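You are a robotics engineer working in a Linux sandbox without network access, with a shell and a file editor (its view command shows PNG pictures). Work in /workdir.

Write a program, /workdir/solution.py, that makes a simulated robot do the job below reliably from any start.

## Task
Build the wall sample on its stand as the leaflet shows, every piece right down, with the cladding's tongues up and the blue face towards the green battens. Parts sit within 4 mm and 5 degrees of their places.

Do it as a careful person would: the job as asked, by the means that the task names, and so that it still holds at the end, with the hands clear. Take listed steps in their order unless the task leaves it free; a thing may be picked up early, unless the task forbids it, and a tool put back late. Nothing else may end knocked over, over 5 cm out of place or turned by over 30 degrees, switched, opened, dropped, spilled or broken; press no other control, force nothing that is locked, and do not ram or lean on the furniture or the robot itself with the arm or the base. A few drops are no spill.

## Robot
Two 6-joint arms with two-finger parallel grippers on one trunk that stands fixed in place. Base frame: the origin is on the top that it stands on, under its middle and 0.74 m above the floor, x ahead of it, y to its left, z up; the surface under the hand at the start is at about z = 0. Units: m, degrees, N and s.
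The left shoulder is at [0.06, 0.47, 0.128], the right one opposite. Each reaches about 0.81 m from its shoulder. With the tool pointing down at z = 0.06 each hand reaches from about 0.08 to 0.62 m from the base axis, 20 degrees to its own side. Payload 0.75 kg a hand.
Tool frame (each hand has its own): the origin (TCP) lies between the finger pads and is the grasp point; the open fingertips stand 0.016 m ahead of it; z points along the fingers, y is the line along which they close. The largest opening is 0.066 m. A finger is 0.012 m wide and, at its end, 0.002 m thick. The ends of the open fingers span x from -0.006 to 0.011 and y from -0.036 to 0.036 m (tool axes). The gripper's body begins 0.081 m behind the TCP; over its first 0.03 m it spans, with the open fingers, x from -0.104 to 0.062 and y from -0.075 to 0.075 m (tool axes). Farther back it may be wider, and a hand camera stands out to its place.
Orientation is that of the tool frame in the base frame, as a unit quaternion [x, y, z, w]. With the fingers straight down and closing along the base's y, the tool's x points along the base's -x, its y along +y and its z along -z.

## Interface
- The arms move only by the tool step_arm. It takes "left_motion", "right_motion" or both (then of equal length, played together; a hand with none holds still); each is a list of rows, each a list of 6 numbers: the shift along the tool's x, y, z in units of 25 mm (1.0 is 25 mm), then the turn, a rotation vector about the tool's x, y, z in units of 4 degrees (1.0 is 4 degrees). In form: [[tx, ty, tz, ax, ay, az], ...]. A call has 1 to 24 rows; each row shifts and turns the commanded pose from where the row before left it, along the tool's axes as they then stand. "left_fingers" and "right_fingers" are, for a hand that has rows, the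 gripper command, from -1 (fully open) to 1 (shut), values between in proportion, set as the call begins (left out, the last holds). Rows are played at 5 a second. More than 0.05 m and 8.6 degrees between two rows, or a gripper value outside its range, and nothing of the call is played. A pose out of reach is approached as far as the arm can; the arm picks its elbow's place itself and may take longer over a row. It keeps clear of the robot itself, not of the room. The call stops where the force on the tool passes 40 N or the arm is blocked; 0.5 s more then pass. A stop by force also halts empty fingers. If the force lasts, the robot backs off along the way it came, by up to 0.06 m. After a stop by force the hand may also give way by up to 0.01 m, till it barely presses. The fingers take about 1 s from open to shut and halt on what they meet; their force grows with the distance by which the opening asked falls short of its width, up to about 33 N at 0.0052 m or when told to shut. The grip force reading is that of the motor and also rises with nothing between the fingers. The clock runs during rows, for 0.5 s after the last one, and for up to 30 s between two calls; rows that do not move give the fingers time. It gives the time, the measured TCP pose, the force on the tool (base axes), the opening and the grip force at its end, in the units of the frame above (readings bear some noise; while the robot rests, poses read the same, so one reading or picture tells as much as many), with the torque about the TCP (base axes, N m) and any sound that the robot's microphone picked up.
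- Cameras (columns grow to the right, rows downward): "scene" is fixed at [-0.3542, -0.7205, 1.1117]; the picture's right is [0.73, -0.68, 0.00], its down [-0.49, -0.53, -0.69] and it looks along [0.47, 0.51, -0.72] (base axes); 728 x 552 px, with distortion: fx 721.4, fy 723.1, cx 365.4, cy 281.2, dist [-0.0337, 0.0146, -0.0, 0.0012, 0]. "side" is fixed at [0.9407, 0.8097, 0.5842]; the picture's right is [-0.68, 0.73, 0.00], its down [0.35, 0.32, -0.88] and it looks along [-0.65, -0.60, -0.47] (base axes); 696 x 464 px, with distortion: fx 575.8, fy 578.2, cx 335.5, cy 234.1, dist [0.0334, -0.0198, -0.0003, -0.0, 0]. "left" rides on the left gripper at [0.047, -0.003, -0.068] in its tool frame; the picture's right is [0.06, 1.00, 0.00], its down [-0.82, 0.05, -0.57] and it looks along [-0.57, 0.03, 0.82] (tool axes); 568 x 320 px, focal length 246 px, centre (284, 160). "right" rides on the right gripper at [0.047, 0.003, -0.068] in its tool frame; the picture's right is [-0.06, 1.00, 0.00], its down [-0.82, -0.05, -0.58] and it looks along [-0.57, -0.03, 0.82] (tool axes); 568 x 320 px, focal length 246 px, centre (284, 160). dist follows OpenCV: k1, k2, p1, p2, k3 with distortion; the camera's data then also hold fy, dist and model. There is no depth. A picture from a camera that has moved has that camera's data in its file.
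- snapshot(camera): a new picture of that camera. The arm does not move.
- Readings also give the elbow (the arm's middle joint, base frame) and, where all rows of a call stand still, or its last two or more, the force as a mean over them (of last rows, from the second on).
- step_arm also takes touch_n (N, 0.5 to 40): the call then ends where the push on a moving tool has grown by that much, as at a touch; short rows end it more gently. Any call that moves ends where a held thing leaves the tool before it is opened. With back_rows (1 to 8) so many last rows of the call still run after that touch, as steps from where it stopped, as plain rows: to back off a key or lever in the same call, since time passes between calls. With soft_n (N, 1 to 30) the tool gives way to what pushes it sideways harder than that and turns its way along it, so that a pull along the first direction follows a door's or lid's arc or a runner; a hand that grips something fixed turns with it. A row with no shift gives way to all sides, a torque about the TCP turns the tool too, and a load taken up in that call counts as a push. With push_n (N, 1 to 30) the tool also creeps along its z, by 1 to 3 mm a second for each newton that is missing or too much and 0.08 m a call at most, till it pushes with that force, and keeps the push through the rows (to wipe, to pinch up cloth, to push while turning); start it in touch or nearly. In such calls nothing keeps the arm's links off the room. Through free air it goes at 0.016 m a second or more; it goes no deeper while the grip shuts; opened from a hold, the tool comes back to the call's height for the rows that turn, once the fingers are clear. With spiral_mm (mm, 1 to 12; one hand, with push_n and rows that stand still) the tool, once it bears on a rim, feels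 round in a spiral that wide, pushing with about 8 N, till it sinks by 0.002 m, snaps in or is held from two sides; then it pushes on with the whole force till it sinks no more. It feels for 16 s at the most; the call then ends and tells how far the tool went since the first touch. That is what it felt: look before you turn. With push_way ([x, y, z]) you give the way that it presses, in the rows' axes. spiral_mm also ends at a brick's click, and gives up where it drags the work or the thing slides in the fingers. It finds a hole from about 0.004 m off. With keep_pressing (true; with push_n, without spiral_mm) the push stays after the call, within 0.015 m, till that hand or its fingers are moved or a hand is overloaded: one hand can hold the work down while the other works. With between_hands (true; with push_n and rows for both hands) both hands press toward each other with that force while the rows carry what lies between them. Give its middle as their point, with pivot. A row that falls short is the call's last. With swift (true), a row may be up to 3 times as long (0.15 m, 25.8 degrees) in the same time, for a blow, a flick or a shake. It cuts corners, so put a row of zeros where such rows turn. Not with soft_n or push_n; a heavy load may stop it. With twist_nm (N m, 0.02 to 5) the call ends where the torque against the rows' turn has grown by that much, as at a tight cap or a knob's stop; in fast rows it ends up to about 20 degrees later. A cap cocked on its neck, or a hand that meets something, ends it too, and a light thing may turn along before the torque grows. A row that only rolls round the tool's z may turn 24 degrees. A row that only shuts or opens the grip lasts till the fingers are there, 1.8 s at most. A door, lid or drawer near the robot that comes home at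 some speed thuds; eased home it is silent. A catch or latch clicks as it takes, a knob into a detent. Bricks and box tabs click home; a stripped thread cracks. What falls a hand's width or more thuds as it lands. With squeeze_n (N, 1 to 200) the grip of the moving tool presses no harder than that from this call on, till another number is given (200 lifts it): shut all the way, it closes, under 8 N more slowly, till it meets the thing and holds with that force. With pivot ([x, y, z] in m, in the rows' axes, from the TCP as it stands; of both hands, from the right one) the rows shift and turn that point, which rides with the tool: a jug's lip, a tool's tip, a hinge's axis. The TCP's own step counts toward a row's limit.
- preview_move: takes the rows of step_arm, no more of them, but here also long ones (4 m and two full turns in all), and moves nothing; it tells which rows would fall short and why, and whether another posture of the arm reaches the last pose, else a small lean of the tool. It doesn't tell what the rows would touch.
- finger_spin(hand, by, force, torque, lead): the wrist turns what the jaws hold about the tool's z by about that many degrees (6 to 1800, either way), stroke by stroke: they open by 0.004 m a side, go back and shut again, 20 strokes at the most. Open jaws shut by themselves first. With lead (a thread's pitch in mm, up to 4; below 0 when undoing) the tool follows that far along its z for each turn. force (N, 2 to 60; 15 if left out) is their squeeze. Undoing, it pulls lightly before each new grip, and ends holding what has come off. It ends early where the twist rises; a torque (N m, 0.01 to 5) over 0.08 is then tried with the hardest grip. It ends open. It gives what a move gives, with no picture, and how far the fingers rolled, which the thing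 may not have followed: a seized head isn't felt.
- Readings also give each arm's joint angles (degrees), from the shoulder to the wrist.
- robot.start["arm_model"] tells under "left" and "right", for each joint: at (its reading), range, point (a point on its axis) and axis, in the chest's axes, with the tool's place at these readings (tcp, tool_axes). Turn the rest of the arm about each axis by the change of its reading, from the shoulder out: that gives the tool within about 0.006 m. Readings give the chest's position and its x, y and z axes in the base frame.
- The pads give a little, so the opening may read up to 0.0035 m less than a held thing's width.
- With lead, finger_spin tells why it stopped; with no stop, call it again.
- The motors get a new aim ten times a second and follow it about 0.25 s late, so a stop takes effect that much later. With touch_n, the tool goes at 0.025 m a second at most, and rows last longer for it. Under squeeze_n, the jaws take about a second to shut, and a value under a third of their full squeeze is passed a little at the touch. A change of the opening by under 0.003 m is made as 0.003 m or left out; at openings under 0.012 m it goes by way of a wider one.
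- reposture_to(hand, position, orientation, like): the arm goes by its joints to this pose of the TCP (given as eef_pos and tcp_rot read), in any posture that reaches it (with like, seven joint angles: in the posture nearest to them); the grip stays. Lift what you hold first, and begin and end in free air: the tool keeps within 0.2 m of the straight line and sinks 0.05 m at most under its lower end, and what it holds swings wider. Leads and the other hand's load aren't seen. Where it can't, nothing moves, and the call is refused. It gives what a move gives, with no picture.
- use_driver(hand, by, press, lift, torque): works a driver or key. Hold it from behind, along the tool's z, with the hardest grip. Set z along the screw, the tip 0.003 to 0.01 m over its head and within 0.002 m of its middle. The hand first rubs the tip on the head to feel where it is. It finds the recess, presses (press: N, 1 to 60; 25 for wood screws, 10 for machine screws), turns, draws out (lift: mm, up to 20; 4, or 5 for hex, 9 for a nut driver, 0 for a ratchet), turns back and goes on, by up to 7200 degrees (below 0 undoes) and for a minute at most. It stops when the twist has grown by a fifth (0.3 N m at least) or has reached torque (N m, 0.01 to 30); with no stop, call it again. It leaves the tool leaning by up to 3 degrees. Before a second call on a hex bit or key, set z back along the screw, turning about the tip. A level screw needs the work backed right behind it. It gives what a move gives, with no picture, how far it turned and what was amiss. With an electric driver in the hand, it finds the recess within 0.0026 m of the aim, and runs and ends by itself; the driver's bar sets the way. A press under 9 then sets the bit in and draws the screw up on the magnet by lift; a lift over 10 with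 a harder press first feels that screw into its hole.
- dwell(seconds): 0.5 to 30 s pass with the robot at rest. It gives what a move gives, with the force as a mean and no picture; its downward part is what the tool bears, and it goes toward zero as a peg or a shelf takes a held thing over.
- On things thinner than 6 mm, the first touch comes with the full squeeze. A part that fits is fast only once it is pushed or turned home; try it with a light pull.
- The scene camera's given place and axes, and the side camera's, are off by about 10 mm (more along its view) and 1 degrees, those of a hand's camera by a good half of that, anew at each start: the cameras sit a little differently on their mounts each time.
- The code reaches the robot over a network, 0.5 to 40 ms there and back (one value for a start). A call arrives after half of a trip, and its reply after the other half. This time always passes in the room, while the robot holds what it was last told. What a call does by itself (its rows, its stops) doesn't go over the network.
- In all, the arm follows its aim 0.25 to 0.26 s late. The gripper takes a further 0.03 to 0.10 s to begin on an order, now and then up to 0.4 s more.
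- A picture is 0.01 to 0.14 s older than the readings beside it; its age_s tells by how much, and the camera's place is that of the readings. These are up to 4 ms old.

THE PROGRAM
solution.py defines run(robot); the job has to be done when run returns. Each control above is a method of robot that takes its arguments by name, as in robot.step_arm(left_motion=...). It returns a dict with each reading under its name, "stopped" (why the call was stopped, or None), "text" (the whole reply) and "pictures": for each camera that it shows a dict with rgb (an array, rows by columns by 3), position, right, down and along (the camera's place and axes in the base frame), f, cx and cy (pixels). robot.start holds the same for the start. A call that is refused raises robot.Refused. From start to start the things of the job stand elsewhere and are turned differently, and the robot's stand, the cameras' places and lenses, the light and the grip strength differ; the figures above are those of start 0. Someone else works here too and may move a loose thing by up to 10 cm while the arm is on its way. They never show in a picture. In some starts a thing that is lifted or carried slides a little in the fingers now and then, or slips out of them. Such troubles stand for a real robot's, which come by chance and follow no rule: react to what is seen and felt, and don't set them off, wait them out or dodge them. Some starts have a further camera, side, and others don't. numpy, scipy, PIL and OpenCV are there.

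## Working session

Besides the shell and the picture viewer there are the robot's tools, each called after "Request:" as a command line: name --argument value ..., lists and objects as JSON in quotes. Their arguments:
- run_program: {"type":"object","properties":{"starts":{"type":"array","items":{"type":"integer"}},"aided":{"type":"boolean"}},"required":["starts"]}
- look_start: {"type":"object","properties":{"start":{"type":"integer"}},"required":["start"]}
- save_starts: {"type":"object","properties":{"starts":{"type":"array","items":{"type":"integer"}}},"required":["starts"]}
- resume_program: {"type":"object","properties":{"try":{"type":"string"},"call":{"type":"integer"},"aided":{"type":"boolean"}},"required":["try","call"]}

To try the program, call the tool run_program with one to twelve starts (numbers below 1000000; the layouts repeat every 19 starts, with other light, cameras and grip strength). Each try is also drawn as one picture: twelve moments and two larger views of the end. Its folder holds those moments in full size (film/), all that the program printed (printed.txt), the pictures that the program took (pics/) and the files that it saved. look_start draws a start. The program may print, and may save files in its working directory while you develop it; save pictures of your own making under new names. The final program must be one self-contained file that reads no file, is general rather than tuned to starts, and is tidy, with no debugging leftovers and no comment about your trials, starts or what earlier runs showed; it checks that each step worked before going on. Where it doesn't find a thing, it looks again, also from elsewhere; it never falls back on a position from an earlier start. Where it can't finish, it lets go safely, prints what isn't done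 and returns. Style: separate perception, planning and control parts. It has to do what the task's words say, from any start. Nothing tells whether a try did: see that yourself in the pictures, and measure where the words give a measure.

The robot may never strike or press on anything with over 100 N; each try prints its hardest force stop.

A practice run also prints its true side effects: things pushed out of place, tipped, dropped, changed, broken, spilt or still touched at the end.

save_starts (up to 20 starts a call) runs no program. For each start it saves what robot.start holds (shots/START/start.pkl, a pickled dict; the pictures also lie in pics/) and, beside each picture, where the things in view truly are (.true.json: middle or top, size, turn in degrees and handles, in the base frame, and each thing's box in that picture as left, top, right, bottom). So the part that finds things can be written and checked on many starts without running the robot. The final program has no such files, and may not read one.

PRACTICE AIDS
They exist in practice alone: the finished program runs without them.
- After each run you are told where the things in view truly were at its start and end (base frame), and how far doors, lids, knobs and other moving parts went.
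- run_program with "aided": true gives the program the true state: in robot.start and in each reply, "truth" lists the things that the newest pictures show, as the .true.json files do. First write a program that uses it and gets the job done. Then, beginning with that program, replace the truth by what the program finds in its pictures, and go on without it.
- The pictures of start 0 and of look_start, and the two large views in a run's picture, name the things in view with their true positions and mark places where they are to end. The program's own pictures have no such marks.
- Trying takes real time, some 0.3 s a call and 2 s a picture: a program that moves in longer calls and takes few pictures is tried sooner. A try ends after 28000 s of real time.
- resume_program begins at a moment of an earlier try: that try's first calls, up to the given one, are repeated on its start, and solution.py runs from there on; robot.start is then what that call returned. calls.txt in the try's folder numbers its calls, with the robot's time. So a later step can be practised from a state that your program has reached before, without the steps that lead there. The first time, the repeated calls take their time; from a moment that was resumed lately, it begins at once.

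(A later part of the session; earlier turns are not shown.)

```bash
cd /workdir; cat src/70_job.py; sed -n 195,428p src/50_plan.py
```

```text
# ======================================================================================
# The job
# ======================================================================================

class Unfinished(Exception):
    """The job cannot go on."""


class Job:
    ATTEMPTS = 9
    MISSES = np.array([0, 0, 1.5, -1.5]) * MM  # tried in turn where a part does not go in

    def __init__(self, robot):
        self.skills = Skills(robot)
        self.scene, self.arms = self.skills.scene, self.skills.arms
        self.planner = Planner(self.scene)
        self.built = []
        self.unfound = 0
        self.slid = np.eye(4)

    def build(self):
        self.survey()
        for place in WALL:
            self.install(place)

    # Finding things

    def whole_table(self, arms, scatter):
        """Stops for a tour over the whole table, scattered by this angle around the usual ones."""
        return [(arm, np.clip(q + self.scene.rng.uniform(-1, 1, 6) * [1, 0, 0, 1, 0, 3] * scatter, *arm.range))
                for arm in arms for q in mirrored(arm.hand, SURVEY)]

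    def survey(self):
        for arm in self.arms:
            with suppress(Setback):
                self.skills.drives[arm].follow([arm.q - [0, 14 * DEG, 0, 0, 0, 0]])
        for scatter in (0, 8 * DEG, 12 * DEG):
            views = self.skills.tour(self.whole_table(self.arms, scatter))
            if STAND in self.scene.missing:
                self.scene.calibrate(views)
            if STAND not in self.scene.missing:
                self.scene.search(views)
            if not self.scene.missing:
                break
        if STAND in self.scene.missing:
            raise Unfinished("the stand was not found")
        self.unfound = len(self.scene.missing)

    def loose(self, kind):
        """The loose bodies of a kind, after a search with the free hands for whatever has gone missing."""
        scene, arms = self.scene, [arm for arm in self.arms if not self.scene.on(arm)]

        def at_hand():
            return [body for body in scene.all_of(kind) if body.carrier is None and STAND not in scene.missing]

        views = []
        for scatter in (None, 0, 10 * DEG):
            if at_hand() and len(scene.missing) <= self.unfound:
                break
            if scatter is not None:
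                views += self.skills.tour(self.whole_table(arms, scatter))
            elif scene.lost:
                spots = [body.pose()[:3, 3] for body in scene.lost]
                views += self.skills.tour(survey_near([self.skills.picture(arm) for arm in arms], spots, scene.things(), 7))
            for view in views:
                scene.check_table(view)
            if views:
                scene.search(views)
        self.unfound = len(scene.missing)
        if not at_hand():
            raise Unfinished(f"the {'stand' if STAND in scene.missing else kind.name} was not found")
        return at_hand()

    # Building

    def bring_stand_in_reach(self, spare):
        """Slides the stand a little where one of its slots leaves the arms' joints less than this to spare."""
        for _ in range(3):
            stand = self.loose(STAND)[0].pose()
            move = None if self.planner.in_reach(stand, spare) else self.planner.stand_move(stand @ inverse(self.slid))
            if move is None:
                return
            try:
                self.slid = self.slid @ self.skills.slide(move)
            except Setback as reason:
                print(f"Trying to slide the stand again: {reason}.")
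                with suppress(Setback):
                    self.skills.back_off(move.arm)

    def install(self, place):
        self.forget_troubles()
        stuck = False
        for _ in range(self.ATTEMPTS):
            if not self.built:
                self.bring_stand_in_reach(3 * DEG if stuck else 1.2 * DEG)
            bodies = self.loose(place.kind)
            move = self.planner.next_move(place, bodies)
            if move is None and stuck:
                move = self.planner.clearing_move(bodies[0])
            stuck = move is None
            if stuck:
                self.forget_troubles()
                self.scene.lose(bodies[0])
                continue
            try:
                self.transfer(move, place)
            except Setback as reason:
                print(f"Trying the {place.kind.name} again: {reason}.")
                move.arm.troubles.append(move.arm.q)
                self.recover(move, place)
            if move.body.carrier is not None and self.seat(move.body, place):
                self.built.append(move.body)
                return
        raise Unfinished(f"the {place.kind.name} could not be fitted")

    def forget_troubles(self):
        for arm in self.arms:
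            arm.troubles.clear()

    def transfer(self, move, place):
        """Takes the body into the wall or, where this hold does not allow that, to a better spot on the table."""
        body = move.body
        self.skills.take(move)
        for miss in self.MISSES:
            way = self.planner.way_in(move, place) if move.spot is None else None
            if way is None:
                return self.put_by(move, place)
            closing = inverse(body.on_carrier())[:3, 1] * [1, 1, 0]
            doubtful = closing if place.tipped else np.cross([0, 0, 1], closing)
            if self.skills.insert(body, way, miss * doubtful) or place.holds(self.scene.on_stand(body)):
                return self.skills.release(move, place)
            self.skills.withdraw(body, way)
        raise Setback("it does not go in")

    def put_by(self, move, place):
        if STAND in self.scene.missing:
            self.loose(STAND)
        spot = self.planner.spot_for(move, place)
        if spot is None:
            raise Setback("there is no room to set it down")
        self.skills.set_down(move, spot)

    def recover(self, move, place):
        """Frees the hand after a setback."""
        arm, body = move.arm, move.body
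        if body in self.scene.on(None):
            self.scene.lose(body)
        for _ in range(4):
            try:
                stand = next(iter(self.scene.all_of(STAND)), None)
                if body.carrier is arm and (arm.opening < 0.005 or stand and place.holds(self.scene.on_stand(body))):
                    self.skills.let_go(body, release_opening(move.width), stand)
                self.skills.back_off(arm)
                if body.carrier is arm:
                    self.put_by(replace(move, spot=None), place)
                return
            except Setback as reason:
                print(f"Freeing the {arm.hand} hand again: {reason}.")
        if body.carrier is arm:
            raise Unfinished(f"the {place.kind.name} could not be set down")

    def seat(self, body, place):
        """Checks that a body that was let go sits in its place, and presses it down where it stands proud."""
        for pushes_left in (2, 1, 0):
            home = body.carrier.pose() @ place.pose()
            if norm(body.on_carrier()[:2, 3] - place.pose()[:2, 3]) > 0.012:
                break
            merit = self.scene.find_released(self.skills.pictures_of(body, home), body, home)
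            error = place.error(body.on_carrier())
            if merit < 0.1:
                break
            down = error[Z] < (0.0022 if pushes_left == 2 else 0.0033)
            if down and norm(error[:2]) < (0.003 if place.is_guided() else 0.0023) and norm(error[3:]) < 3 * DEG:
                return True
            push = self.planner.push(body, body.carrier.pose() @ place.pose())
            if not pushes_left or push is None or norm(error[:2]) > 0.005 or down and not place.is_guided():
                body.put(body.pose(), LEANING)
                return False
            with suppress(Setback):
                self.skills.push_down(*push, max(error[Z], 0))
        self.scene.lose(body)
        return False

    def stand_clear(self):
        for arm in self.arms:
            with suppress(Setback):
                for body in self.scene.on(arm):
                    self.skills.leave(body)
                self.skills.park(arm)


def run(robot):
    job = Job(robot)
    try:
        job.build()
        print("The wall sample is built.")
    except Unfinished as reason:
        print(f"Not done, as {reason}. Still to be fitted: {', '.join(place.kind.name for place in WALL[len(job.built):])}.")
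    job.stand_clear()
        return pick_opening(self.width, self.skew)


@dataclass
class Pinch(Move):
    """Takes a fallen sheet by its rim, with the hand pitched. The lift lets the sheet swing square with the pads."""
    pitched: np.ndarray = None
    gape: float = 0
    lift: np.ndarray = None

    def tool(self):
        return self.body.pose() @ self.pitched

    def opening(self):
        return self.gape


def is_toppled(body):
    return body.kind in SHEETS and abs(body.pose()[2, Z]) < 0.9


class Planner:
    """Finds which hand takes a part and how, by way of the table where one hold cannot do both ends."""

    def __init__(self, scene):
        self.scene = scene

    def next_move(self, place, bodies):
        """The first move of the best plan that brings one of these bodies to the place, or None."""
        ends = self.ends(place, bodies)
        if not any(np.isfinite(costs).any() for costs in ends.values()):
            return None
        move = None if is_toppled(bodies[0]) else self.plain_move(bodies, ends)
        if move is not None or place.kind not in SHEETS:
            return move
        pinches = list(self.pinches(bodies[0]))
        moves = [move for thorough in (False, True) for move in self.regrasps(pinches, ends, thorough)]
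        return min(moves, key=lambda move: move.cost, default=None)

    def plain_move(self, bodies, ends):
        """The best move with one of the kind's own grasps: square and with room to spare where that can be, or None."""
        grasps = grasps_of(bodies[0].kind)
        for skews, least in ((SQUARE, 0.001), (SQUARE, -0.005), (SKEWS, 0.001), (np.r_[SKEWS, DOUBLE_SKEWS], -0.003)):
            picks = [pick for body in bodies for arm in ends for pick in self.picks(arm, body, grasps, skews, least)]
            moves = [replace(pick, cost=pick.cost + ends[pick.arm][index]) for pick, index in picks]
            for good_enough, thorough in ((2 * REGRASP_COST, False), (STEPPING_STONE_COST, True)):
                if all(move.cost > good_enough for move in moves):
                    moves += [move for body in bodies for move in self.regrasps([p for p, _ in picks if p.body is body], ends, thorough)]
            best = min(moves, key=lambda move: move.cost, default=None)
            if picks and np.isfinite(best.cost):
                return best
        return None

    def clearing_move(self, body):
        """A move that takes a neighbour of the body out of the hand's way, but not one that it leans on, or None."""
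        movable = [*LOOSE_PARTS, *SHEETS] if body.kind in SHEETS else LOOSE_PARTS
        gaps = {other: float(other.boxes().gap(body.boxes(), 0.15)) for other in self.scene.on(None) if other.kind in movable and other is not body}
        for other in sorted((other for other in gaps if gaps[other] > 0.012 or not is_toppled(body)), key=gaps.get)[:2]:
            for move in self.regrasps(self.square_picks(other) or self.square_picks(other, -0.005), {}):
                return move
        return None

    def stand_move(self, origin):
        """A move that slides the stand, no farther than STAND_PLAY from its origin, to where all of it is in easy reach."""
        stand, rng = self.scene.all_of(STAND)[0], self.scene.rng
        picks, others = self.square_picks(stand), self.scene.things(stand)
        room = min(stand.boxes().gap(others), 0.008) - 0.001
        for share in sorted(rng.uniform(-1, 1, (400, 6)) * (STAND_PLAY > 0), key=norm):
            way = steps(stand.pose(), origin @ pose_of(share * STAND_PLAY), 0.008)
            if STAND.boxes.at(way).gap(others).min() > room and self.in_reach(way[-1], 3.5 * DEG):
                moves = [replace(pick, spot=way[-1], cost=pick.cost + self.sliding_cost(pick, way, others)) for pick in picks]
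                if any(np.isfinite(move.cost) for move in moves):
                    return min(moves, key=lambda move: move.cost)
        return None

    def sliding_cost(self, pick, way, obstacles):
        tools = np.r_[[pick.tool()], way @ pick.grasp, backed_off(way[-1] @ pick.grasp, APPROACH)]
        return way_costs(pick.arm, tools[None], np.array([pick.opening()]), obstacles)[0]

    def in_reach(self, stand, spare):
        """Whether, with the stand at this pose, some arm reaches each place with so much to spare in its joints."""
        for place in WALL:
            grasps = grasps_of(place.kind)
            tools = grasps.tools[grasps.tools[:, 2, 2] < -0.4]
            ways = stand @ shift(np.multiply(place.stops[-2:], MM)) @ tools[:, None]
            if not any(np.isfinite(posture_costs(arm, ways, spare)).any() for arm in self.scene.arms.values()):
                return False
        return True

    def way_in(self, move, place):
        """The best way to the place for the body as the hand really holds it, or None."""
        held = Grasps(inverse(move.body.on_carrier())[None], np.array([move.width]), 0)
        entries, releases = self.insertions(move.arm, place, held, [move.body], -0.001, -0.5 * DEG)
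        if np.isfinite(entries.min() + releases.min()):
            return Way(*list(place.entries())[entries.argmin()][1:], place.releases()[releases.argmin()][1])
        return None

    def spot_for(self, move, place):
        """Where to set down the body as the hand really holds it, or None."""
        held = replace(move, cost=0, grasp=inverse(move.body.on_carrier()))
        if move.spot is not None:
            way = backed_off(move.spot @ held.grasp, APPROACH)[None]
            free = move.body.kind.boxes.at(move.spot).gap(self.scene.things(move.body)) > 0.01
            if free and np.isfinite(posture_costs(move.arm, way, -0.5 * DEG)):
                return move.spot
        ends = self.ends(place, [move.body]) if move.body.kind is place.kind else {}
        return next((regrasp.spot for regrasp in self.regrasps([held], ends)), None)

    def push(self, body, pose):
        """The arm and the tool pose with which shut fingers best press the body down to this pose, or None."""
        high_end = np.sign(body.pose()[2, Y]) * (abs(body.pose()[2, Y]) > DEG) * 0.4 * body.kind.boxes.halves[-1, Y]
        yaw, lean, roll = np.mgrid[0:360:30, 0:31:10, 0:360:30].reshape(3, -1) * DEG
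        tools = pose @ shift([0, high_end, body.kind.height]) @ turn(Z, yaw) @ turn(Y, lean) @ turn(Z, roll) @ UPSIDE_DOWN @ raised(-0.016)
        ways = raised(np.linspace(0, body.pose()[2, 3] - pose[2, 3] + 0.025, 5)) @ tools[:, None]
        options = [(cost, arm, tool) for arm in self.scene.arms.values()
                   for cost, tool in zip(way_costs(arm, ways, np.zeros(len(ways)), self.scene.things(body)), tools)]
        cost, arm, tool = min(options, key=lambda option: option[0])
        return (arm, tool) if np.isfinite(cost) else None

    def ends(self, place, bodies):
        """For each arm, the cost of fitting the part with each grasp; with no room to spare, if it must be."""
        grasps, pose = grasps_of(place.kind), self.scene.all_of(STAND)[0].pose() @ place.pose()
        for margins in ((0.001, DEG), (0, 0)):
            ends = {arm: np.maximum(*[costs.min(0) for costs in self.insertions(arm, place, grasps, bodies, *margins)])
                    + grasps.costs + hold_costs(place.kind, pose, grasps) for arm in self.scene.arms.values()}
            if any(np.isfinite(costs).any() for costs in ends.values()):
                break
        return ends

    def insertions(self, arm, place, grasps, bodies, least, spare):
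        """The costs of the place's entries and of its releases (rows) with each grasp (columns)."""
        stand, obstacles = self.scene.all_of(STAND)[0].pose(), self.scene.things(*bodies)
        openings = np.array([release_opening(width) for width in grasps.widths])

        def costs_along(poses):
            tools = stand @ np.array([pose for a, b in zip(poses, poses[1:]) for pose in steps(a, b, 0.02)]) @ grasps.tools[:, None]
            return way_costs(arm, tools, openings, obstacles, least, spare)

        def costs_above(pose, heights):
            return posture_costs(arm, backed_off(stand @ pose @ grasps.tools, heights), spare)

        entries = [cost + costs_along([stops[0], *stops, *entry]) + np.minimum(costs_above(stops[0], [0, 0.04, 0.08]), 3)
                   + np.where(place.kind.boxes.at(stand @ stops[0]).gap(obstacles) > 0.012, 0, np.inf)
                   for cost, stops, entry in place.entries()]
        mouth = shift(np.multiply(place.stops[-2], MM))
        releases = [cost + costs_along([mouth, mouth, pose]) + np.minimum(costs_above(pose, [0, 0.04]), 3)
                    + np.where(np.isfinite(costs_above(pose, APPROACH[:3])), 0, np.inf) for cost, pose in place.releases()]
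        return np.array(entries), np.array(releases)

    def picks(self, arm, body, grasps, skews, least):
        """(move, index of its grasp) for each way in which the arm can take the body from where it lies."""
        others = self.scene.things(body)
        for twin in body.kind.twins:
            pose = body.pose() @ twin
            for skew in skews:
                ways = backed_off(skewed(pose @ grasps.tools, skew), APPROACH)
                obstacles = Boxes.join([others, body.boxes()]) if skew.any() else others
                costs = way_costs(arm, ways, pick_opening(grasps.widths, skew), obstacles, least)
                costs += hold_costs(body.kind, pose, grasps) + norm(skew) / (12 * DEG)
                for index in np.flatnonzero(np.isfinite(costs)):
                    held = body.kind.boxes.at(ways[index, 0] @ inverse(grasps.tools[index]))
                    if not skew.any() or held.gap(Boxes.join([others, arm.foot()])) > 0.003:
                        yield Move(costs[index], arm, body, twin, grasps.tools[index], grasps.widths[index], skew), index

    def pinches(self, body):
        """Each way in which an arm can take a fallen sheet and lift it clear of what it rests on."""
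        kind, pose, others = body.kind, body.pose(), self.scene.things(body)
        grasps, pitched, pitches, openings = rim_grasps(kind)
        tools, upper_face = pose @ pitched, pose[:3, X] * pose[2, X]
        squared = tools @ inverse(grasps.tools)
        sag = kind.centre(pose) - kind.centre(squared)
        lifts = shift(2.2 * sag + 0.012 * upper_face + [0, 0, 0.026])
        held = kind.boxes.at(lifts @ squared)
        in_slot = body.boxes().gap(others) < -0.014
        free = np.flatnonzero((np.minimum(held.gap(others), held.bottom()) > 0.005) & (sag @ upper_face > -MM)
                              & (pitches < (2 * RACK_LEAN if in_slot else np.inf)))
        inward, outward = backed_off(tools[free], APPROACH), np.stack([(tools + lifts @ tools) / 2, lifts @ tools], 1)[free]
        for arm in self.scene.arms.values():
            costs = (way_costs(arm, inward, openings[free], Boxes.join([others, body.boxes()]), steepest=1)
                     + way_costs(arm, outward, grasps.widths[free], others, steepest=1) / 4
                     + (grasps.costs + hold_costs(kind, squared, grasps))[free])
            for cost, i in zip(costs[np.isfinite(costs)], free[np.isfinite(costs)]):
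                yield Pinch(cost, arm, body, UPRIGHT, grasps.tools[i], grasps.widths[i], np.array([0, pitches[i]]),
                            pitched=pitched[i], gape=openings[i], lift=lifts[i])

    def square_picks(self, body, least=0.001):
        return [pick for arm in self.scene.arms.values() for pick, _ in self.picks(arm, body, grasps_of(body.kind), SQUARE, least)]

    def spots(self, body, count, span):
        """Random poses in which the body could rest on free table within span of the middle, and how crowded each one is."""
        kind, rng = body.kind, self.scene.rng
        rests = [rest @ twin for rest in kind.rests for twin in kind.twins if kind not in SHEETS or rest is kind.rests[0]]
        places = np.c_[rng.uniform(0.1, 0.56, count), rng.uniform(-span, span, count), np.zeros(count)]
        poses = shift(places) @ turn(Z, rng.uniform(0, 2 * np.pi, count)) @ np.array(rests)[rng.integers(len(rests), size=count)]
        room = kind.boxes.at(poses).gap(Boxes.join([self.scene.things(body), *[a.foot() for a in self.scene.arms.values()]]))
        inland = np.array([cv2.pointPolygonTest(self.scene.table, place[:2], True) for place in places])
        free = (room > 0.018) & (inland > 0.09)
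        return poses[free], 4 * np.exp(-room[free] / 0.025)

    def regrasps(self, picks, ends, thorough=False):
        """Moves to the table from where one more move reaches the wall; failing that, ones that stand the body up.

        A thorough search tries more grasps, on the part of the table that both arms reach.
        """
        if not picks:
            return
        body, obstacles = picks[0].body, self.scene.things(picks[0].body)
        kind, grasps = body.kind, grasps_of(body.kind)
        spots, crowding = self.spots(body, 12000, 0.18) if thorough else self.spots(body, 2500, 0.55)
        picks = sorted(picks, key=lambda pick: pick.cost)
        picks = picks[:20] + picks[20::1 + len(picks) // 40]
        ranked = {arm: np.argsort(costs)[:np.isfinite(costs).sum()] for arm, costs in ends.items()}
        finals = [(arm, twin, index) for arm, order in ranked.items() for twin in kind.twins
                  for index in (order[::1 + len(order) // 40] if thorough else order[:16])]

        def costs_at(arm, poses, grasp, width, checked):
            ways, opening = backed_off(poses @ grasp, APPROACH if checked else APPROACH[[0, -1]]), pick_opening(width)
            costs = way_costs(arm, ways, np.full(len(ways), opening), obstacles, 0.002) if checked else posture_costs(arm, ways)
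            reached = np.flatnonzero(np.isfinite(costs))
            costs[reached[hand_boxes(opening).at(ways[reached, 0]).bottom() < 0.002]] = np.inf
            return costs + hold_costs(kind, poses, Grasps(grasp, width, 0))

        for checked in (False, True):
            down = np.array([pick.cost + costs_at(pick.arm, spots, pick.grasp, pick.width, checked) for pick in picks])
            onward = np.min([ends[arm][i] + costs_at(arm, spots @ twin, grasps.tools[i], grasps.widths[i], checked)
                             for arm, twin, i in finals] + [np.full(len(spots), np.inf)], 0)
            stepping_stone = STEPPING_STONE_COST + 10 * (np.abs(spots[:, 2, 2]) < 0.5) + 40 * norm(spots[:, :2, 3] - [0.35, 0])
            total = down.min(0) + np.minimum(onward, stepping_stone) + crowding + REGRASP_COST * (2 if kind in SHEETS else 1)
            best = np.argsort(total)[:60]
            spots, crowding = spots[best], crowding[best]
        if len(best) and np.isfinite(total[best[0]]):
            yield replace(picks[down[:, best[0]].argmin()], cost=total[best[0]], spot=spots[0])
```

```bash
cd /workdir; cat src/45_scene.py; cat tmp/g0.py tmp/g2.py; ls runs | tail -20
```

```text
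# ---- The scene -----------------------------------------------------------------------

LOOSE_PARTS = [INSULATION, PLATE] + [STUD] * 2 + [BATTEN] * 2 + [CLADDING] * 3
FLAT, LEANING, ASKEW = spread([4, 4, 0.3], [0.15, 0.15, 4]), spread([4, 4, 0.8], [2, 2, 4]), spread(4, 4)
NUDGE, CREEP = spread([7, 7, 1], [1, 1, 5]), spread([0.4, 0.4, 0], [0, 0, 0.15])
GRIPPED, SLIP, WOBBLE = spread([2, 0.7, 2], [0.7, 2, 0.7]), spread([6, 0.5, 6], [0.5, 7, 0.5]), spread([0.4, 0.2, 0.4], [0.15, 0.4, 0.15])
POOR_FIT, GOOD_FIT, SURE_FIT = 0.3, 0.4, 0.58


class Scene:
    """What is known of the arms and the things, kept up to date from the hand cameras."""

    def __init__(self, start):
        self.belief, self.rng = Belief(), np.random.default_rng(0)
        self.arms = {hand: ArmModel(start, hand, self.belief) for hand in HANDS}
        self.bodies, self.lost = [], []
        self.missing = [*FIXTURES, *SHEETS, *LOOSE_PARTS]
        self.table = None

    def other(self, arm):
        return self.arms["left" if arm.hand == "right" else "right"]

    def all_of(self, kind):
        return [body for body in self.bodies if body.kind is kind]

    def on(self, carrier):
        return [body for body in self.bodies if body.carrier is carrier]

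    def on_stand(self, body):
        """The body's pose in the stand's axes."""
        return inverse(self.all_of(STAND)[0].pose()) @ body.pose()

    def things(self, *left_out):
        return Boxes.join([MAST] + [body.boxes() for body in self.bodies if body not in left_out and body.carrier not in self.lost])

    def obstacles(self, arm):
        other = self.other(arm)
        return Boxes.join([self.things(*self.on(arm)), other.boxes(), other.foot()])

    def carried(self, arm):
        """The hand and what it holds, in the tool's axes."""
        return Boxes.join([hand_boxes(arm.opening)] + [body.kind.boxes.at(body.on_carrier()) for body in self.on(arm)])

    def lose(self, body):
        body.put(body.pose(), FLAT)
        self.bodies.remove(body)
        self.lost.append(body)
        self.missing.append(body.kind)

    # Tracking

    def track(self, view, body, extra=None):
        """Fits a body in one view, within what is known of it and an extra spread."""
        slope = relative_jacobian(view, body)
        cov = slope @ self.belief.cov @ slope.T
        if extra is not None:
            axes = adjoint(inverse(body.rest))
            cov = cov + axes * extra ** 2 @ axes.T
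        return fit_pose([view], body.kind, body.pose(), cov, self.things(body), self.rng)

    def observe(self, view, bodies, may_move=False):
        """Refines the poses of these bodies; gives the fit for each one that should be in sight."""
        view.arm.moved_to(view.q)
        view.refresh()
        fits = {}
        for body in bodies:
            fit = self.track(view, body)
            if fit.count < 15:
                continue
            if may_move:
                doubt = SLIP if isinstance(body.carrier, ArmModel) else NUDGE
                moved = self.track(view, body, doubt)
                if moved.quality > GOOD_FIT and moved.quality > fit.quality + 0.04 + 3 / fit.count:
                    body.loosen(2 * doubt)
                    fit = moved
            if fit.quality > GOOD_FIT:
                absorb(self.belief, view, body, fit)
            fits[body] = fit
        return fits

    def check(self, view, bodies, least=POOR_FIT):
        """Follows these bodies; those count as missing that fit worse than least or have left the table bare."""
        for body, fit in self.observe(view, bodies, may_move=True).items():
            count, _, bare = colour_match([view], body.kind, body.pose(), self.things(body))
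            if fit.quality < least and fit.count >= 40 or fit.quality < GOOD_FIT and count >= 10 and bare > 0.4:
                self.lose(body)

    def check_table(self, view):
        self.check(view, self.on(None), 0)

    def likeliest(self, views, kind, pose, margin, *left_out):
        """This pose, or a lookalike of it that fits better by the margin."""
        merit = self.fit(views, kind, pose, spread(1, 1), *left_out)[0]
        for _ in range(3):
            others = kind.leanings(pose) if kind in SHEETS else kind.lookalikes(pose)
            rival = max((self.fit(views, kind, other, spread(5, 4), *left_out) for other in others), key=lambda fit: fit[0])
            if rival[0] < merit + margin:
                break
            merit, pose = rival
        return pose

    def reconsider(self, view, body):
        """Tells from close by whether a loose body lies as was thought, and corrects it if not."""
        pose = self.likeliest([view], body.kind, body.pose(), 0.1, body)
        if not np.allclose(pose, body.pose()):
            body.put(pose, LEANING)

    def find_held(self, views, body):
        """Allows for a held body having slid down or swung in the fingers by more than tracking can follow."""
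        tool, things = body.carrier.pose(), self.things(body)

        def fit(holder):
            return self.fit(views, body.kind, holder @ body.on_carrier(), SLIP + WOBBLE, body, pivot=tool, enough=35)

        merit, _ = fit(tool)
        if merit > SURE_FIT:
            return
        room, rivals = min(body.boxes().gap(things), 0) - 0.004, []
        for slid in backed_off(tool, [0, -0.014, -0.028]):
            for swing in np.array([0, -13, 13, -26, 26]) * DEG:
                rival, pose = fit(slid @ turn(Y, swing))
                if body.kind.boxes.at(pose).gap(things) > room:
                    rivals.append((rival - 0.1 * abs(swing), pose))
        rival, pose = max(rivals, key=lambda fit: fit[0], default=(0, None))
        if rival > max(merit + 0.07, 0.28):
            body.put(pose, GRIPPED, body.carrier, tool)

    def find_released(self, views, body, pose):
        """Finds a body that was let go at this pose or somewhere above it; gives the merit of the fit."""
        for view in views:
            self.observe(view, [body.carrier], may_move=True)
        heights = np.arange(0, max(body.pose()[2, 3] - pose[2, 3], 0) + 0.004, 0.008)
        fits = [self.fit(views, body.kind, raised(height) @ pose, spread([1, 1.5, 3], 1.2), body) for height in heights]
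        merit, found = max([*fits, self.fit(views, body.kind, body.pose(), spread([1, 3, 3], 3), body)], key=lambda fit: fit[0])
        body.put(found, spread(1, 0.7), body.carrier)
        for view in views:
            self.observe(view, [body])
        return merit

    # Finding

    def calibrate(self, views):
        """Finds the stand while the arms are still uncalibrated, and calibrates them on it."""
        for arm in self.arms.values():
            arm.table_shade = table_shade([view for view in views if view.arm is arm])
        volume = Volume(views)
        trials = []
        for _, pose in sorted(volume.candidates(STAND, UPRIGHT, volume.table_top(), self.rng), key=lambda c: -c[0])[:8]:
            stand = Body(STAND, self.belief, pose, FLAT * [3, 3, 1, 1, 1, 1.5])
            known = self.belief.mean.copy(), self.belief.cov.copy()
            order = sorted(views, key=lambda view: -view.share_seen(STAND, pose, MAST))
            quality = sum(fit.quality for view in order[:4] for fit in self.observe(view, [stand]).values() if fit.quality > GOOD_FIT)
            trials.append((quality, stand.pose()))
            self.belief.mean, self.belief.cov = known
            self.belief.drop(stand.slot)
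        quality, pose = max(trials, key=lambda trial: trial[0], default=(0, None))
        if quality > 3 * GOOD_FIT:
            stand = self.add(STAND, pose, FLAT)
            for view in sorted(views, key=lambda view: -view.share_seen(STAND, pose, MAST)):
                self.observe(view, [stand])

    def search(self, views):
        """Looks for the missing things in these views, the large ones first, and refines those found."""
        for view in views:
            view.refresh()
        volume, before = Volume(views), list(self.bodies)
        if self.table is None:
            self.table = volume.table_top()
        for group in (FIXTURES, SHEETS, LOOSE_PARTS):
            for thorough in (False, True):
                for body in self.bodies:
                    if body.carrier not in self.lost:
                        volume.take(body.boxes())
                found = [(*self.fit(self.best_views(views, kind, pose), kind, pose, sigma), handicap, kind)
                         for kind in dict.fromkeys(group) if kind in self.missing
                         for pose, sigma, handicap in self.proposals(kind, volume, thorough)]
                for merit, pose, _, kind in sorted(found, key=lambda match: match[2] - match[0]):
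                    needed = 0.15 if kind in FIXTURES else 0.3 if thorough else 0.42
                    if kind in self.missing and merit > needed and self.has_room(kind, pose):
                        self.add(kind, *self.settled(kind, pose, views))
        for view in views:
            self.observe(view, [body for body in self.bodies if body not in before])

    def proposals(self, kind, volume, thorough):
        """(pose, spread, handicap) for the likely places of a thing; a thorough search has it propped up as well."""
        peaks = [peak for rest in kind.rests for peak in volume.candidates(kind, rest, self.table, self.rng)]
        if kind is LEAFLET:
            peaks = [(score, pose) for score, pose in peaks if pose[:2, 1] @ pose[:2, 3] > 0]
        peaks.sort(key=lambda peak: -peak[0])
        yaw = np.clip(0.6 / norm(kind.boxes.halves[0]), 2.5, 9)
        for score, pose in peaks[:12 * self.missing.count(kind)]:
            behind = peaks[0][0] - score
            if behind < 0.35 and kind in FIXTURES:
                yield pose, spread([7, 7, 1], [0.3, 0.3, yaw]), behind
            elif behind < 0.35:
                yield pose, spread([5, 5, 2], [2, 2, yaw]), 0
                if thorough:
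                    yield from ((propped, spread(7, [5, 5, 8]), 0.02) for propped in kind.propped(pose))
        stances = (UPRIGHT, HALF_TURN, turn(Y, RACK_LEAN), turn(Y, -RACK_LEAN))
        places = [slot @ stance for slot in RACK_SLOTS for stance in stances] if kind in SHEETS else RACK_POCKETS if kind is BATTEN else []
        for rack in self.all_of(RACK):
            yield from ((rack.pose() @ place, spread([2, 2, 0.5], 1), 0) for place in places)
        if kind in SHEETS and any(body.kind is kind for body in self.lost):
            yield from ((pose, spread(6, [5, 5, 6]), 0.02) for pose in self.landings(kind, volume))

    def landings(self, kind, volume):
        """Where a sheet that was lost may have come down: near that spot, or on the rack."""
        spots = np.array([body.pose()[:2, 3] for body in self.lost + self.bodies if body.kind in (kind, RACK)], np.float32)
        around = cv2.convexHull((spots[:, None] + 0.2 * CORNERS[:, :2]).reshape(-1, 2).astype(np.float32))
        peaks = [peak for rest in kind.fallen() for peak in volume.candidates(kind, rest, around, self.rng)]
        across = shift(np.outer(np.arange(-0.11, 0.111, 0.008), [1, 0, 0]) + [0, 0, RACK.height])
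        return ([pose for _, pose in sorted(peaks, key=lambda peak: -peak[0])[:70]]
                + [rack.pose() @ place @ side for rack in self.all_of(RACK) for place in across for side in (UPRIGHT, HALF_TURN)])

    def has_room(self, kind, pose):
        """Whether a thing can be there. The leaflet's white panels would pass for plasterboard, so that must be clear of it."""
        leaflets = [leaflet.boxes().grown(0.015) for leaflet in self.all_of(LEAFLET) if kind is PLASTER]
        return kind.boxes.at(pose).gap(Boxes.join([self.things(*self.all_of(RACK)), *leaflets])) > -0.006

    def best_views(self, views, kind, pose):
        things = self.things()
        return sorted(views, key=lambda view: -view.share_seen(kind, pose, things))[:6]

    def fit(self, views, kind, pose, sigma, *left_out, pivot=None, enough=60):
        """The pose near this one that fits the edges best, with its merit by colours and by enough edge samples."""
        axes, things = adjoint(inverse(pose) @ (kind.footing(pose) if pivot is None else pivot)), self.things(*left_out)
        fit = fit_pose(views, kind, pose, axes * sigma ** 2 @ axes.T, things, self.rng)
        _, alike, bare = colour_match(views, kind, fit.pose, things)
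        return fit.quality * np.sqrt(alike) * min(1.2 - 2.5 * bare, 1) * min(fit.count / enough, 1), fit.pose

    def settled(self, kind, pose, views):
        """The pose and its spread: flat on the table, unless the views show it leaning or lying on something."""
        views, things = self.best_views(views, kind, pose), self.things()
        if kind in LOOSE_PARTS:
            pose = self.likeliest(views, kind, pose, 0.02)
        merit, flat = self.fit(views, kind, kind.levelled(pose)[0], FLAT)
        choices = [(merit + 0.04 * (kind.boxes.at(flat).gap(things) > -0.004), kind.levelled(flat)[0], FLAT)]
        if kind not in FIXTURES:
            bottom = kind.boxes.at(pose).bottom()
            for ground, sigma in ((0, LEANING), (RACK_FLOOR, LEANING), (max(bottom, RACK_FLOOR), ASKEW)):
                merit, found = self.fit(views, kind, raised(ground - bottom) @ pose, sigma)
                if kind.boxes.at(found).bottom() > -0.004:
                    choices.append((merit - 0.03 * (sigma is ASKEW), found, sigma))
        return max(choices, key=lambda choice: choice[0])[1:]

    def add(self, kind, pose, sigma):
        body = next((body for body in self.lost if body.kind is kind), None) or Body(kind, self.belief, pose, sigma)
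        body.put(pose, sigma)
        self.lost = [other for other in self.lost if other is not body]
        self.missing.remove(kind)
        self.bodies.append(body)
        return body


import sys;sys.path[:0]=['/workdir/dev','/workdir/tmp']
from off import *
K={k.name:k for k in (*KIND.values(),RACK)};U=spread(1,1)
def state(s,n,run='031'):
    fs=sorted(glob.glob(f'/workdir/runs/{run}_start{s}/st/*.pkl'));f=[f for f in fs if int(f[-8:-4])<=n][-1] if n>0 else [f for f in fs if int(f[-8:-4])>-n][0]
    D=pickle.load(open(f,'rb'));S=D['scene']
    for b in S.bodies+S.lost: b.kind=K[b.kind.name]
    S.missing=[K[k.name] for k in S.missing];D['picture']['rgb']=cv2.imdecode(D['picture']['rgb'],1)
    for a in S.arms.values(): a.troubles=[]
    return D
def views(S,s,lo,hi,run='031'):
    V=[]
    for f in sorted(glob.glob(f'/workdir/runs/{run}_start{s}/st/*.pkl')):
        if lo<=int(f[-8:-4])<=hi:
            D=state(s,int(f[-8:-4]),run);keep={h:(a.q,a.opening) for h,a in S.arms.items()}
            for h,a in S.arms.items(): a.q,a.opening=D['scene'].arms[h].q,D['scene'].arms[h].opening
            a=S.arms[D['hand']];V.append(View(D['picture'],a,S.other(a)))
            for h,a in S.arms.items(): a.q,a.opening=keep[h]
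    return V
from g0 import *
def work(c):
    s,lo,hi,kind=c;kind=K[kind];D=state(s,-lo);S=D['scene'];out=[f'{s} {lo} {kind.name} missing {[k.name for k in S.missing]}']
    if kind not in S.missing: S.lose(S.all_of(kind)[0])
    V=views(S,s,lo,hi);t=time.time()
    tr=[(x['centre'],x['tilt']) for m in range(lo,hi) for x in state(s,m)['truth'] if KIND.get(x['name']) is kind][-1:]
    for v in V: S.check_table(v)
    fit=S.fit;log=[]
    def f(v,k,p,sig,*a,**kw):
        r=fit(v,k,p,sig,*a,**kw)
        if k is kind: log.append((r[0],k.centre(r[1])/MM,r[1][2,:3],sig[0]/MM))
        return r
    S.fit=f;S.search(V);del S.fit
    for l in sorted(log,key=lambda l:-l[0])[:6]: out.append('    %.2f %s %s %s'%l)
    far=[l for l in log if tr and norm(l[1]*MM-tr[0][0])>0.03]
    if far: out.append('    far %.2f %s %s %s'%max(far,key=lambda l:l[0]))
    for b in S.all_of(kind): out.append(f'  => {kind.centre(b.pose())/MM} {b.pose()[2,:3]} truth {tr} {len(V)} views {time.time()-t:.0f}s')
    pickle.dump(S,open(f'/workdir/tmp/scene{s}{lo:03d}.pkl','wb'))
    return '\n'.join(out)
from multiprocessing import Pool
p='plasterboard'
for o in Pool(2).imap(work,[(201,85,105,p),(203,84,103,p),(209,87,105,p),(212,226,244,"strand board")]): print(o,flush=True)
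029_start157
029_start170
029_start175
029_start180
031_start200
031_start201
031_start203
031_start205
031_start209
031_start211
031_start212
031_start214
032_start202
032_start204
032_start206
032_start207
032_start208
032_start210
032_start213
032_start215
```

```bash
cd /workdir; cat dev/x_drop.py; cat dev/x_trace.py | head -80; cat runs/032_start208/printed.txt | cut -c1-220 | head -60; ls runs/032_start208 runs/032_start208/film; wc runs/032_start20[268]/trace.txt
```

```text
# ---- development: lets each sheet fall once, and goes on to the next when it stands again ----
def _drop():
    import os
    os.environ['MAXCALLS']='560'
    class Stands(Exception): pass
    dropped=[];take=Skills.take;nm=Planner.next_move;rng=np.random.default_rng()
    def take_and_drop(k,move):
        kind=move.body.kind
        if kind in dropped or kind not in SHEETS: return take(k,move)
        dropped.append(kind);k.take_hold(move);arm=move.arm;d=k.drives[arm]
        h,side,roll=rng.uniform(0.05,0.11),rng.choice([-1,1])*rng.uniform(0.01,0.018),rng.uniform(-5,5)*DEG
        print('DROP',kind.name,round(h/MM),round(side/MM),round(roll/DEG))
        d.glide(backed_off(arm.pose(),[h])[0]);d.glide(arm.pose()@shift([0,side,0])@turn(X,roll))
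        d.fingers(move.width+0.012);d.fingers(0)
        raise Setback('dropped on purpose')
    def next_move(p,place,bodies):
        b=bodies[0];m=nm(p,place,bodies)
        if place.kind in dropped:
            print('LIES',b.kind.name,(b.kind.centre(b.pose())/MM).round(),b.pose()[2,:3].round(2).tolist(),type(m).__name__,'' if m is None else ((m.skew/DEG).round(),(m.grasp[:3,3]/MM).round(),round(m.cost)))
            if m is not None and not isinstance(m,Pinch) and abs(b.pose()[2,2])>0.985 and b.boxes().bottom()<0.01: raise Stands()
        return m
    Skills.take=take_and_drop;Planner.next_move=next_move;Job.ATTEMPTS=7
    def build(j):
        j.survey()
        for place in WALL:
            if place.kind in SHEETS:
                try: j.install(place);print('RESULT',place.kind.name,'fitted');j.built.append(None)
                except Stands: print('RESULT',place.kind.name,'stands')
                except Unfinished as r: print('RESULT',place.kind.name,'FAILED',r)
    Job.build=build;Job.bring_stand_in_reach=lambda *a:None


_drop()
# ---- development tracing (not part of the program) ----
def _instrument():
    import pickle,time,os,functools,traceback
    np.set_printoptions(suppress=True,precision=1,linewidth=220)
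    os.makedirs('st',exist_ok=True);F=open('trace.txt','w',buffering=1);S=dict(n=0,pic=0,t0=time.time(),truth={},reply={},depth=0,scene=None)
    NAME={STAND:'sample stand',PLASTER:'plasterboard piece',STRAND:'strand board piece',FIBRE:'fibre board piece',BATTEN:'treated batten',STUD:'tenoned stud',INSULATION:'insulation block',PLATE:'top plate',CLADDING:'cladding board'}
    U=spread(1,1)
    import sys,types
    M=sys.modules['sol']=types.ModuleType('sol')
    for c in (Scene,Belief,ArmModel,Body,Kind,Boxes): c.__module__='sol';setattr(M,c.__name__,c)
    def log(*a): F.write(f"{S['n']:4d} {time.time()-S['t0']:4.0f} "+' '*S['depth']+' '.join(map(str,a))+'\n')
    class Abort(Exception): pass
    class Robot:
        def __init__(s,r): s.r=r;s.start=r.start;s.Refused=r.Refused
        def __getattr__(s,name):
            def call(**k):
                if S['n']>int(os.environ.get('MAXCALLS',1400)) or S.get('again',0)>14: raise Abort()
                r=getattr(s.r,name)(**k);S['n']+=1
                if name=='snapshot': S['truth']=r.get('truth',[]);S['picture']=r['pictures'][k['camera']]
                else:
                    S['reply']=r
                    if r['stopped']: log('STOPPED',r['stopped'],[(r[h+'_eef_pos'],r[h+'_gripper_width'],r[h+'_force']) for h in HANDS if h+'_motion' in k],r['text'][-200:] if 'left the tool' in r['stopped'] else '')
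                return r
            return call
    def true_of(body):
        T=[t for t in S['truth'] if t['name']==NAME.get(body.kind)];st=[t for t in S['truth'] if t['name']=='sample stand'];sb=S['scene'].all_of(STAND)
        if st and sb: S['C']=sb[0].pose()@inverse(shift([*st[0]['centre'][:2],0])@turn(Z,st[0]['yaw']*DEG))
        if not T or 'C' not in S or body.kind is STAND: return ''
        p=inverse(S['C'])@body.pose();c=transform(p,np.array([[0,0,body.kind.height/2]]))[0];t=min(T,key=lambda t:norm(c-t['centre']))
        e=(c-t['centre'])/MM
        if sb: e=e@(inverse(S['C'])@sb[0].pose())[:3,:3]
        return f"err{e} yaw{(np.arctan2(p[1,0],p[0,0])/DEG-t['yaw']+90)%180-90:.1f} tilt {np.arccos(abs(p[2,2]).clip(0,1))/DEG:.1f}/{t['tilt']}"
    def wrap(cls,name,before=None,after=None):
        f=getattr(cls,name)
        @functools.wraps(f)
        def g(*a,**k):
            if before: log(name,before(*a,**k))
            S['depth']+=bool(before)
            try: r=f(*a,**k)
            except Exception as e: log(name,'raised',repr(e));raise
            finally: S['depth']-=bool(before)
            if after:
                t=after(r,*a,**k)
                if t: log(name,'->',t)
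            return r
        setattr(cls,name,g)
    def mv(m): return 'None' if m is None else f"{m.body.kind.name} {m.arm.hand} w{m.width/MM:.0f} lean{np.arccos(-m.tool()[2,2])/DEG:.0f} cost{m.cost:.0f} at{m.tool()[:3,3]/MM} grasp{m.grasp[:3,3]/MM} {'' if m.spot is None else 'spot'+str(m.spot[:3,3]/MM)}"
    def followed(r,d,path,pace=0,touching=False):
        a=d.arm;e=vector_of(inverse(a.pose(path[-1]))@a.pose());e=(a.pose()[:3,3]-a.pose(path[-1])[:3,3])/MM
        return f"{a.hand[0]}{'T' if touching else ' '} n{len(path)} e{e} dq{((a.q-path[-1])/DEG*10).round().astype(int)} F{np.round(S['reply'][a.hand+'_force']).astype(int)}"+(f" q{(a.q/DEG).round().astype(int)}" if pace>.02 else '')
    wrap(Drive,'follow',None,followed)
    fo=Drive.follow;CT=open('ctl.pkl','wb',buffering=0)
    def follow(d,path,pace=0.03,touching=False):
        q0,l0=d.arm.q,d.lag.copy();fo(d,path,pace,touching)
        pickle.dump((S['n'],d.arm.hand,q0,path[-1],d.arm.q,l0,d.lag.copy(),touching,d.arm.opening,S['reply'][d.arm.hand+'_force'],S['reply'][d.arm.hand+'_wrist_torque']),CT)
    Drive.follow=follow
    wrap(Drive,'fingers',None,lambda r,d,o:f'{o/MM:.1f} reads {d.arm.opening/MM:.1f} force {S["reply"][d.arm.hand+"_grip_force"]}')
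    wrap(Drive,'press',lambda *a:'')
    wrap(Drive,'descend',None,lambda r,*a:'' if r else 'JAM')
    def pictured(v,k,arm):
        S['scene']=k.scene;p=dict(S['picture']);p['rgb']=cv2.imencode('.png',p['rgb'])[1]
        pickle.dump(dict(scene=k.scene,hand=arm.hand,picture=p,truth=S['truth']),open(f"st/{S['n']:04d}.pkl",'wb'))
    wrap(Skills,'picture',None,pictured)
    ob=Scene.observe;tr=Scene.track
    def track(s,view,body,extra=None):
        f=tr(s,view,body,extra);S.setdefault('fits',{}).setdefault(body,[]).append(f);return f
    def observe(s,view,bodies,may_move=False):
        S['fits']={};P={b:inverse(view.arm.pose(view.q)@view.arm.camera_mount())@b.pose() for b in bodies};r=ob(s,view,bodies,may_move)
        if may_move or len(s.missing)<3 and S['depth']>1:
            for b in r:
                d=vector_of(inverse(P[b])@inverse(view.camera)@b.pose())/U
                log(f" see {view.arm.hand[0]} {b.kind.name[:6]:6} n{S['fits'][b][0].count} q",'/'.join(f'{f.quality:.2f}' for f in S['fits'][b]),'d',d,true_of(b))
        return r
    Scene.observe=observe;Scene.track=track
    wrap(Scene,'search',lambda s,v:len(v),lambda r,s,v:f'missing {[k.name for k in s.missing]}')
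    wrap(Scene,'lose',lambda s,b:b.kind.name)
    wrap(Scene,'likeliest',None,lambda r,s,v,k,p,m,*a:None if np.allclose(r,p) or not a else f'SWITCH {k.name} {vector_of(inverse(p)@r)/U}')
    wrap(Scene,'find_released',lambda *a:'',lambda r,s,v,b,p:f'merit {r:.2f} off {vector_of(inverse(p)@b.pose())/U} {true_of(b)}')
    wrap(Planner,'next_move',None,lambda r,*a:mv(r))
    for n in ('take','set_down','insert','push_down','back_off','post_observer','let_go','tour'): wrap(Skills,n,lambda *a:'')
75 DROP plasterboard 102 14 -4
79 Trying the plasterboard again: dropped on purpose.
101 LIES plasterboard [281. 170.  55.] [0.9, -0.04, 0.44] NoneType 
121 LIES plasterboard [281. 169.  56.] [0.89, -0.04, 0.45] NoneType 
135 DROP fibre board 103 -18 -3
139 Trying the plasterboard again: dropped on purpose.
163 LIES plasterboard [278. 167.  56.] [0.9, -0.05, 0.44] NoneType 
183 LIES plasterboard [281. 163.  32.] [1.0, 0.02, -0.02] NoneType 
209 LIES plasterboard [281. 163.  32.] [1.0, 0.02, -0.02] NoneType 
231 LIES plasterboard [281. 164.  31.] [1.0, -0.02, 0.01] NoneType 
256 RESULT plasterboard FAILED the plasterboard could not be fitted
269 DROP strand board 103 -17 -2
273 Trying the strand board again: dropped on purpose.
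296 LIES strand board [371. 316.  32.] [1.0, -0.01, -0.0] Pinch (array([ 0., 34.]), array([ 0., -0.,  4.]), 25)
323 LIES strand board [446. 469.  79.] [0.0, 0.0, -1.0] Move (array([0., 0.]), array([  0.,   0., 150.]), 7)
323 RESULT strand board stands
323 LIES fibre board [284.  54. 107.] [-0.48, 0.02, 0.88] Pinch (array([ 0., 34.]), array([  0.,   0., 158.]), 18)
338 Trying the fibre board again: the stand is not where it was.
371 LIES fibre board [263. 495.  86.] [0.0, 0.0, 1.0] Move (array([0., 0.]), array([  0.,   0., 150.]), 3)
371 RESULT fibre board stands
371 The wall sample is built.
calls 372 real 1549 cpu 269 t 837.2 rss 356
runs/032_start208:
calls.txt
ctl.pkl
film
film.png
pics
printed.txt
solution.py
st
trace.txt

runs/032_start208/film:
00_0s.png
01_27s.png
02_51s.png
03_78s.png
04_101s.png
05_165s.png
06_222s.png
07_310s.png
08_416s.png
09_535s.png
10_695s.png
11_837s.png
  1033  20748  98608 runs/032_start202/trace.txt
  1607  32596 157803 runs/032_start206/trace.txt
   693  12936  60414 runs/032_start208/trace.txt
  3333  66280 316825 total
```

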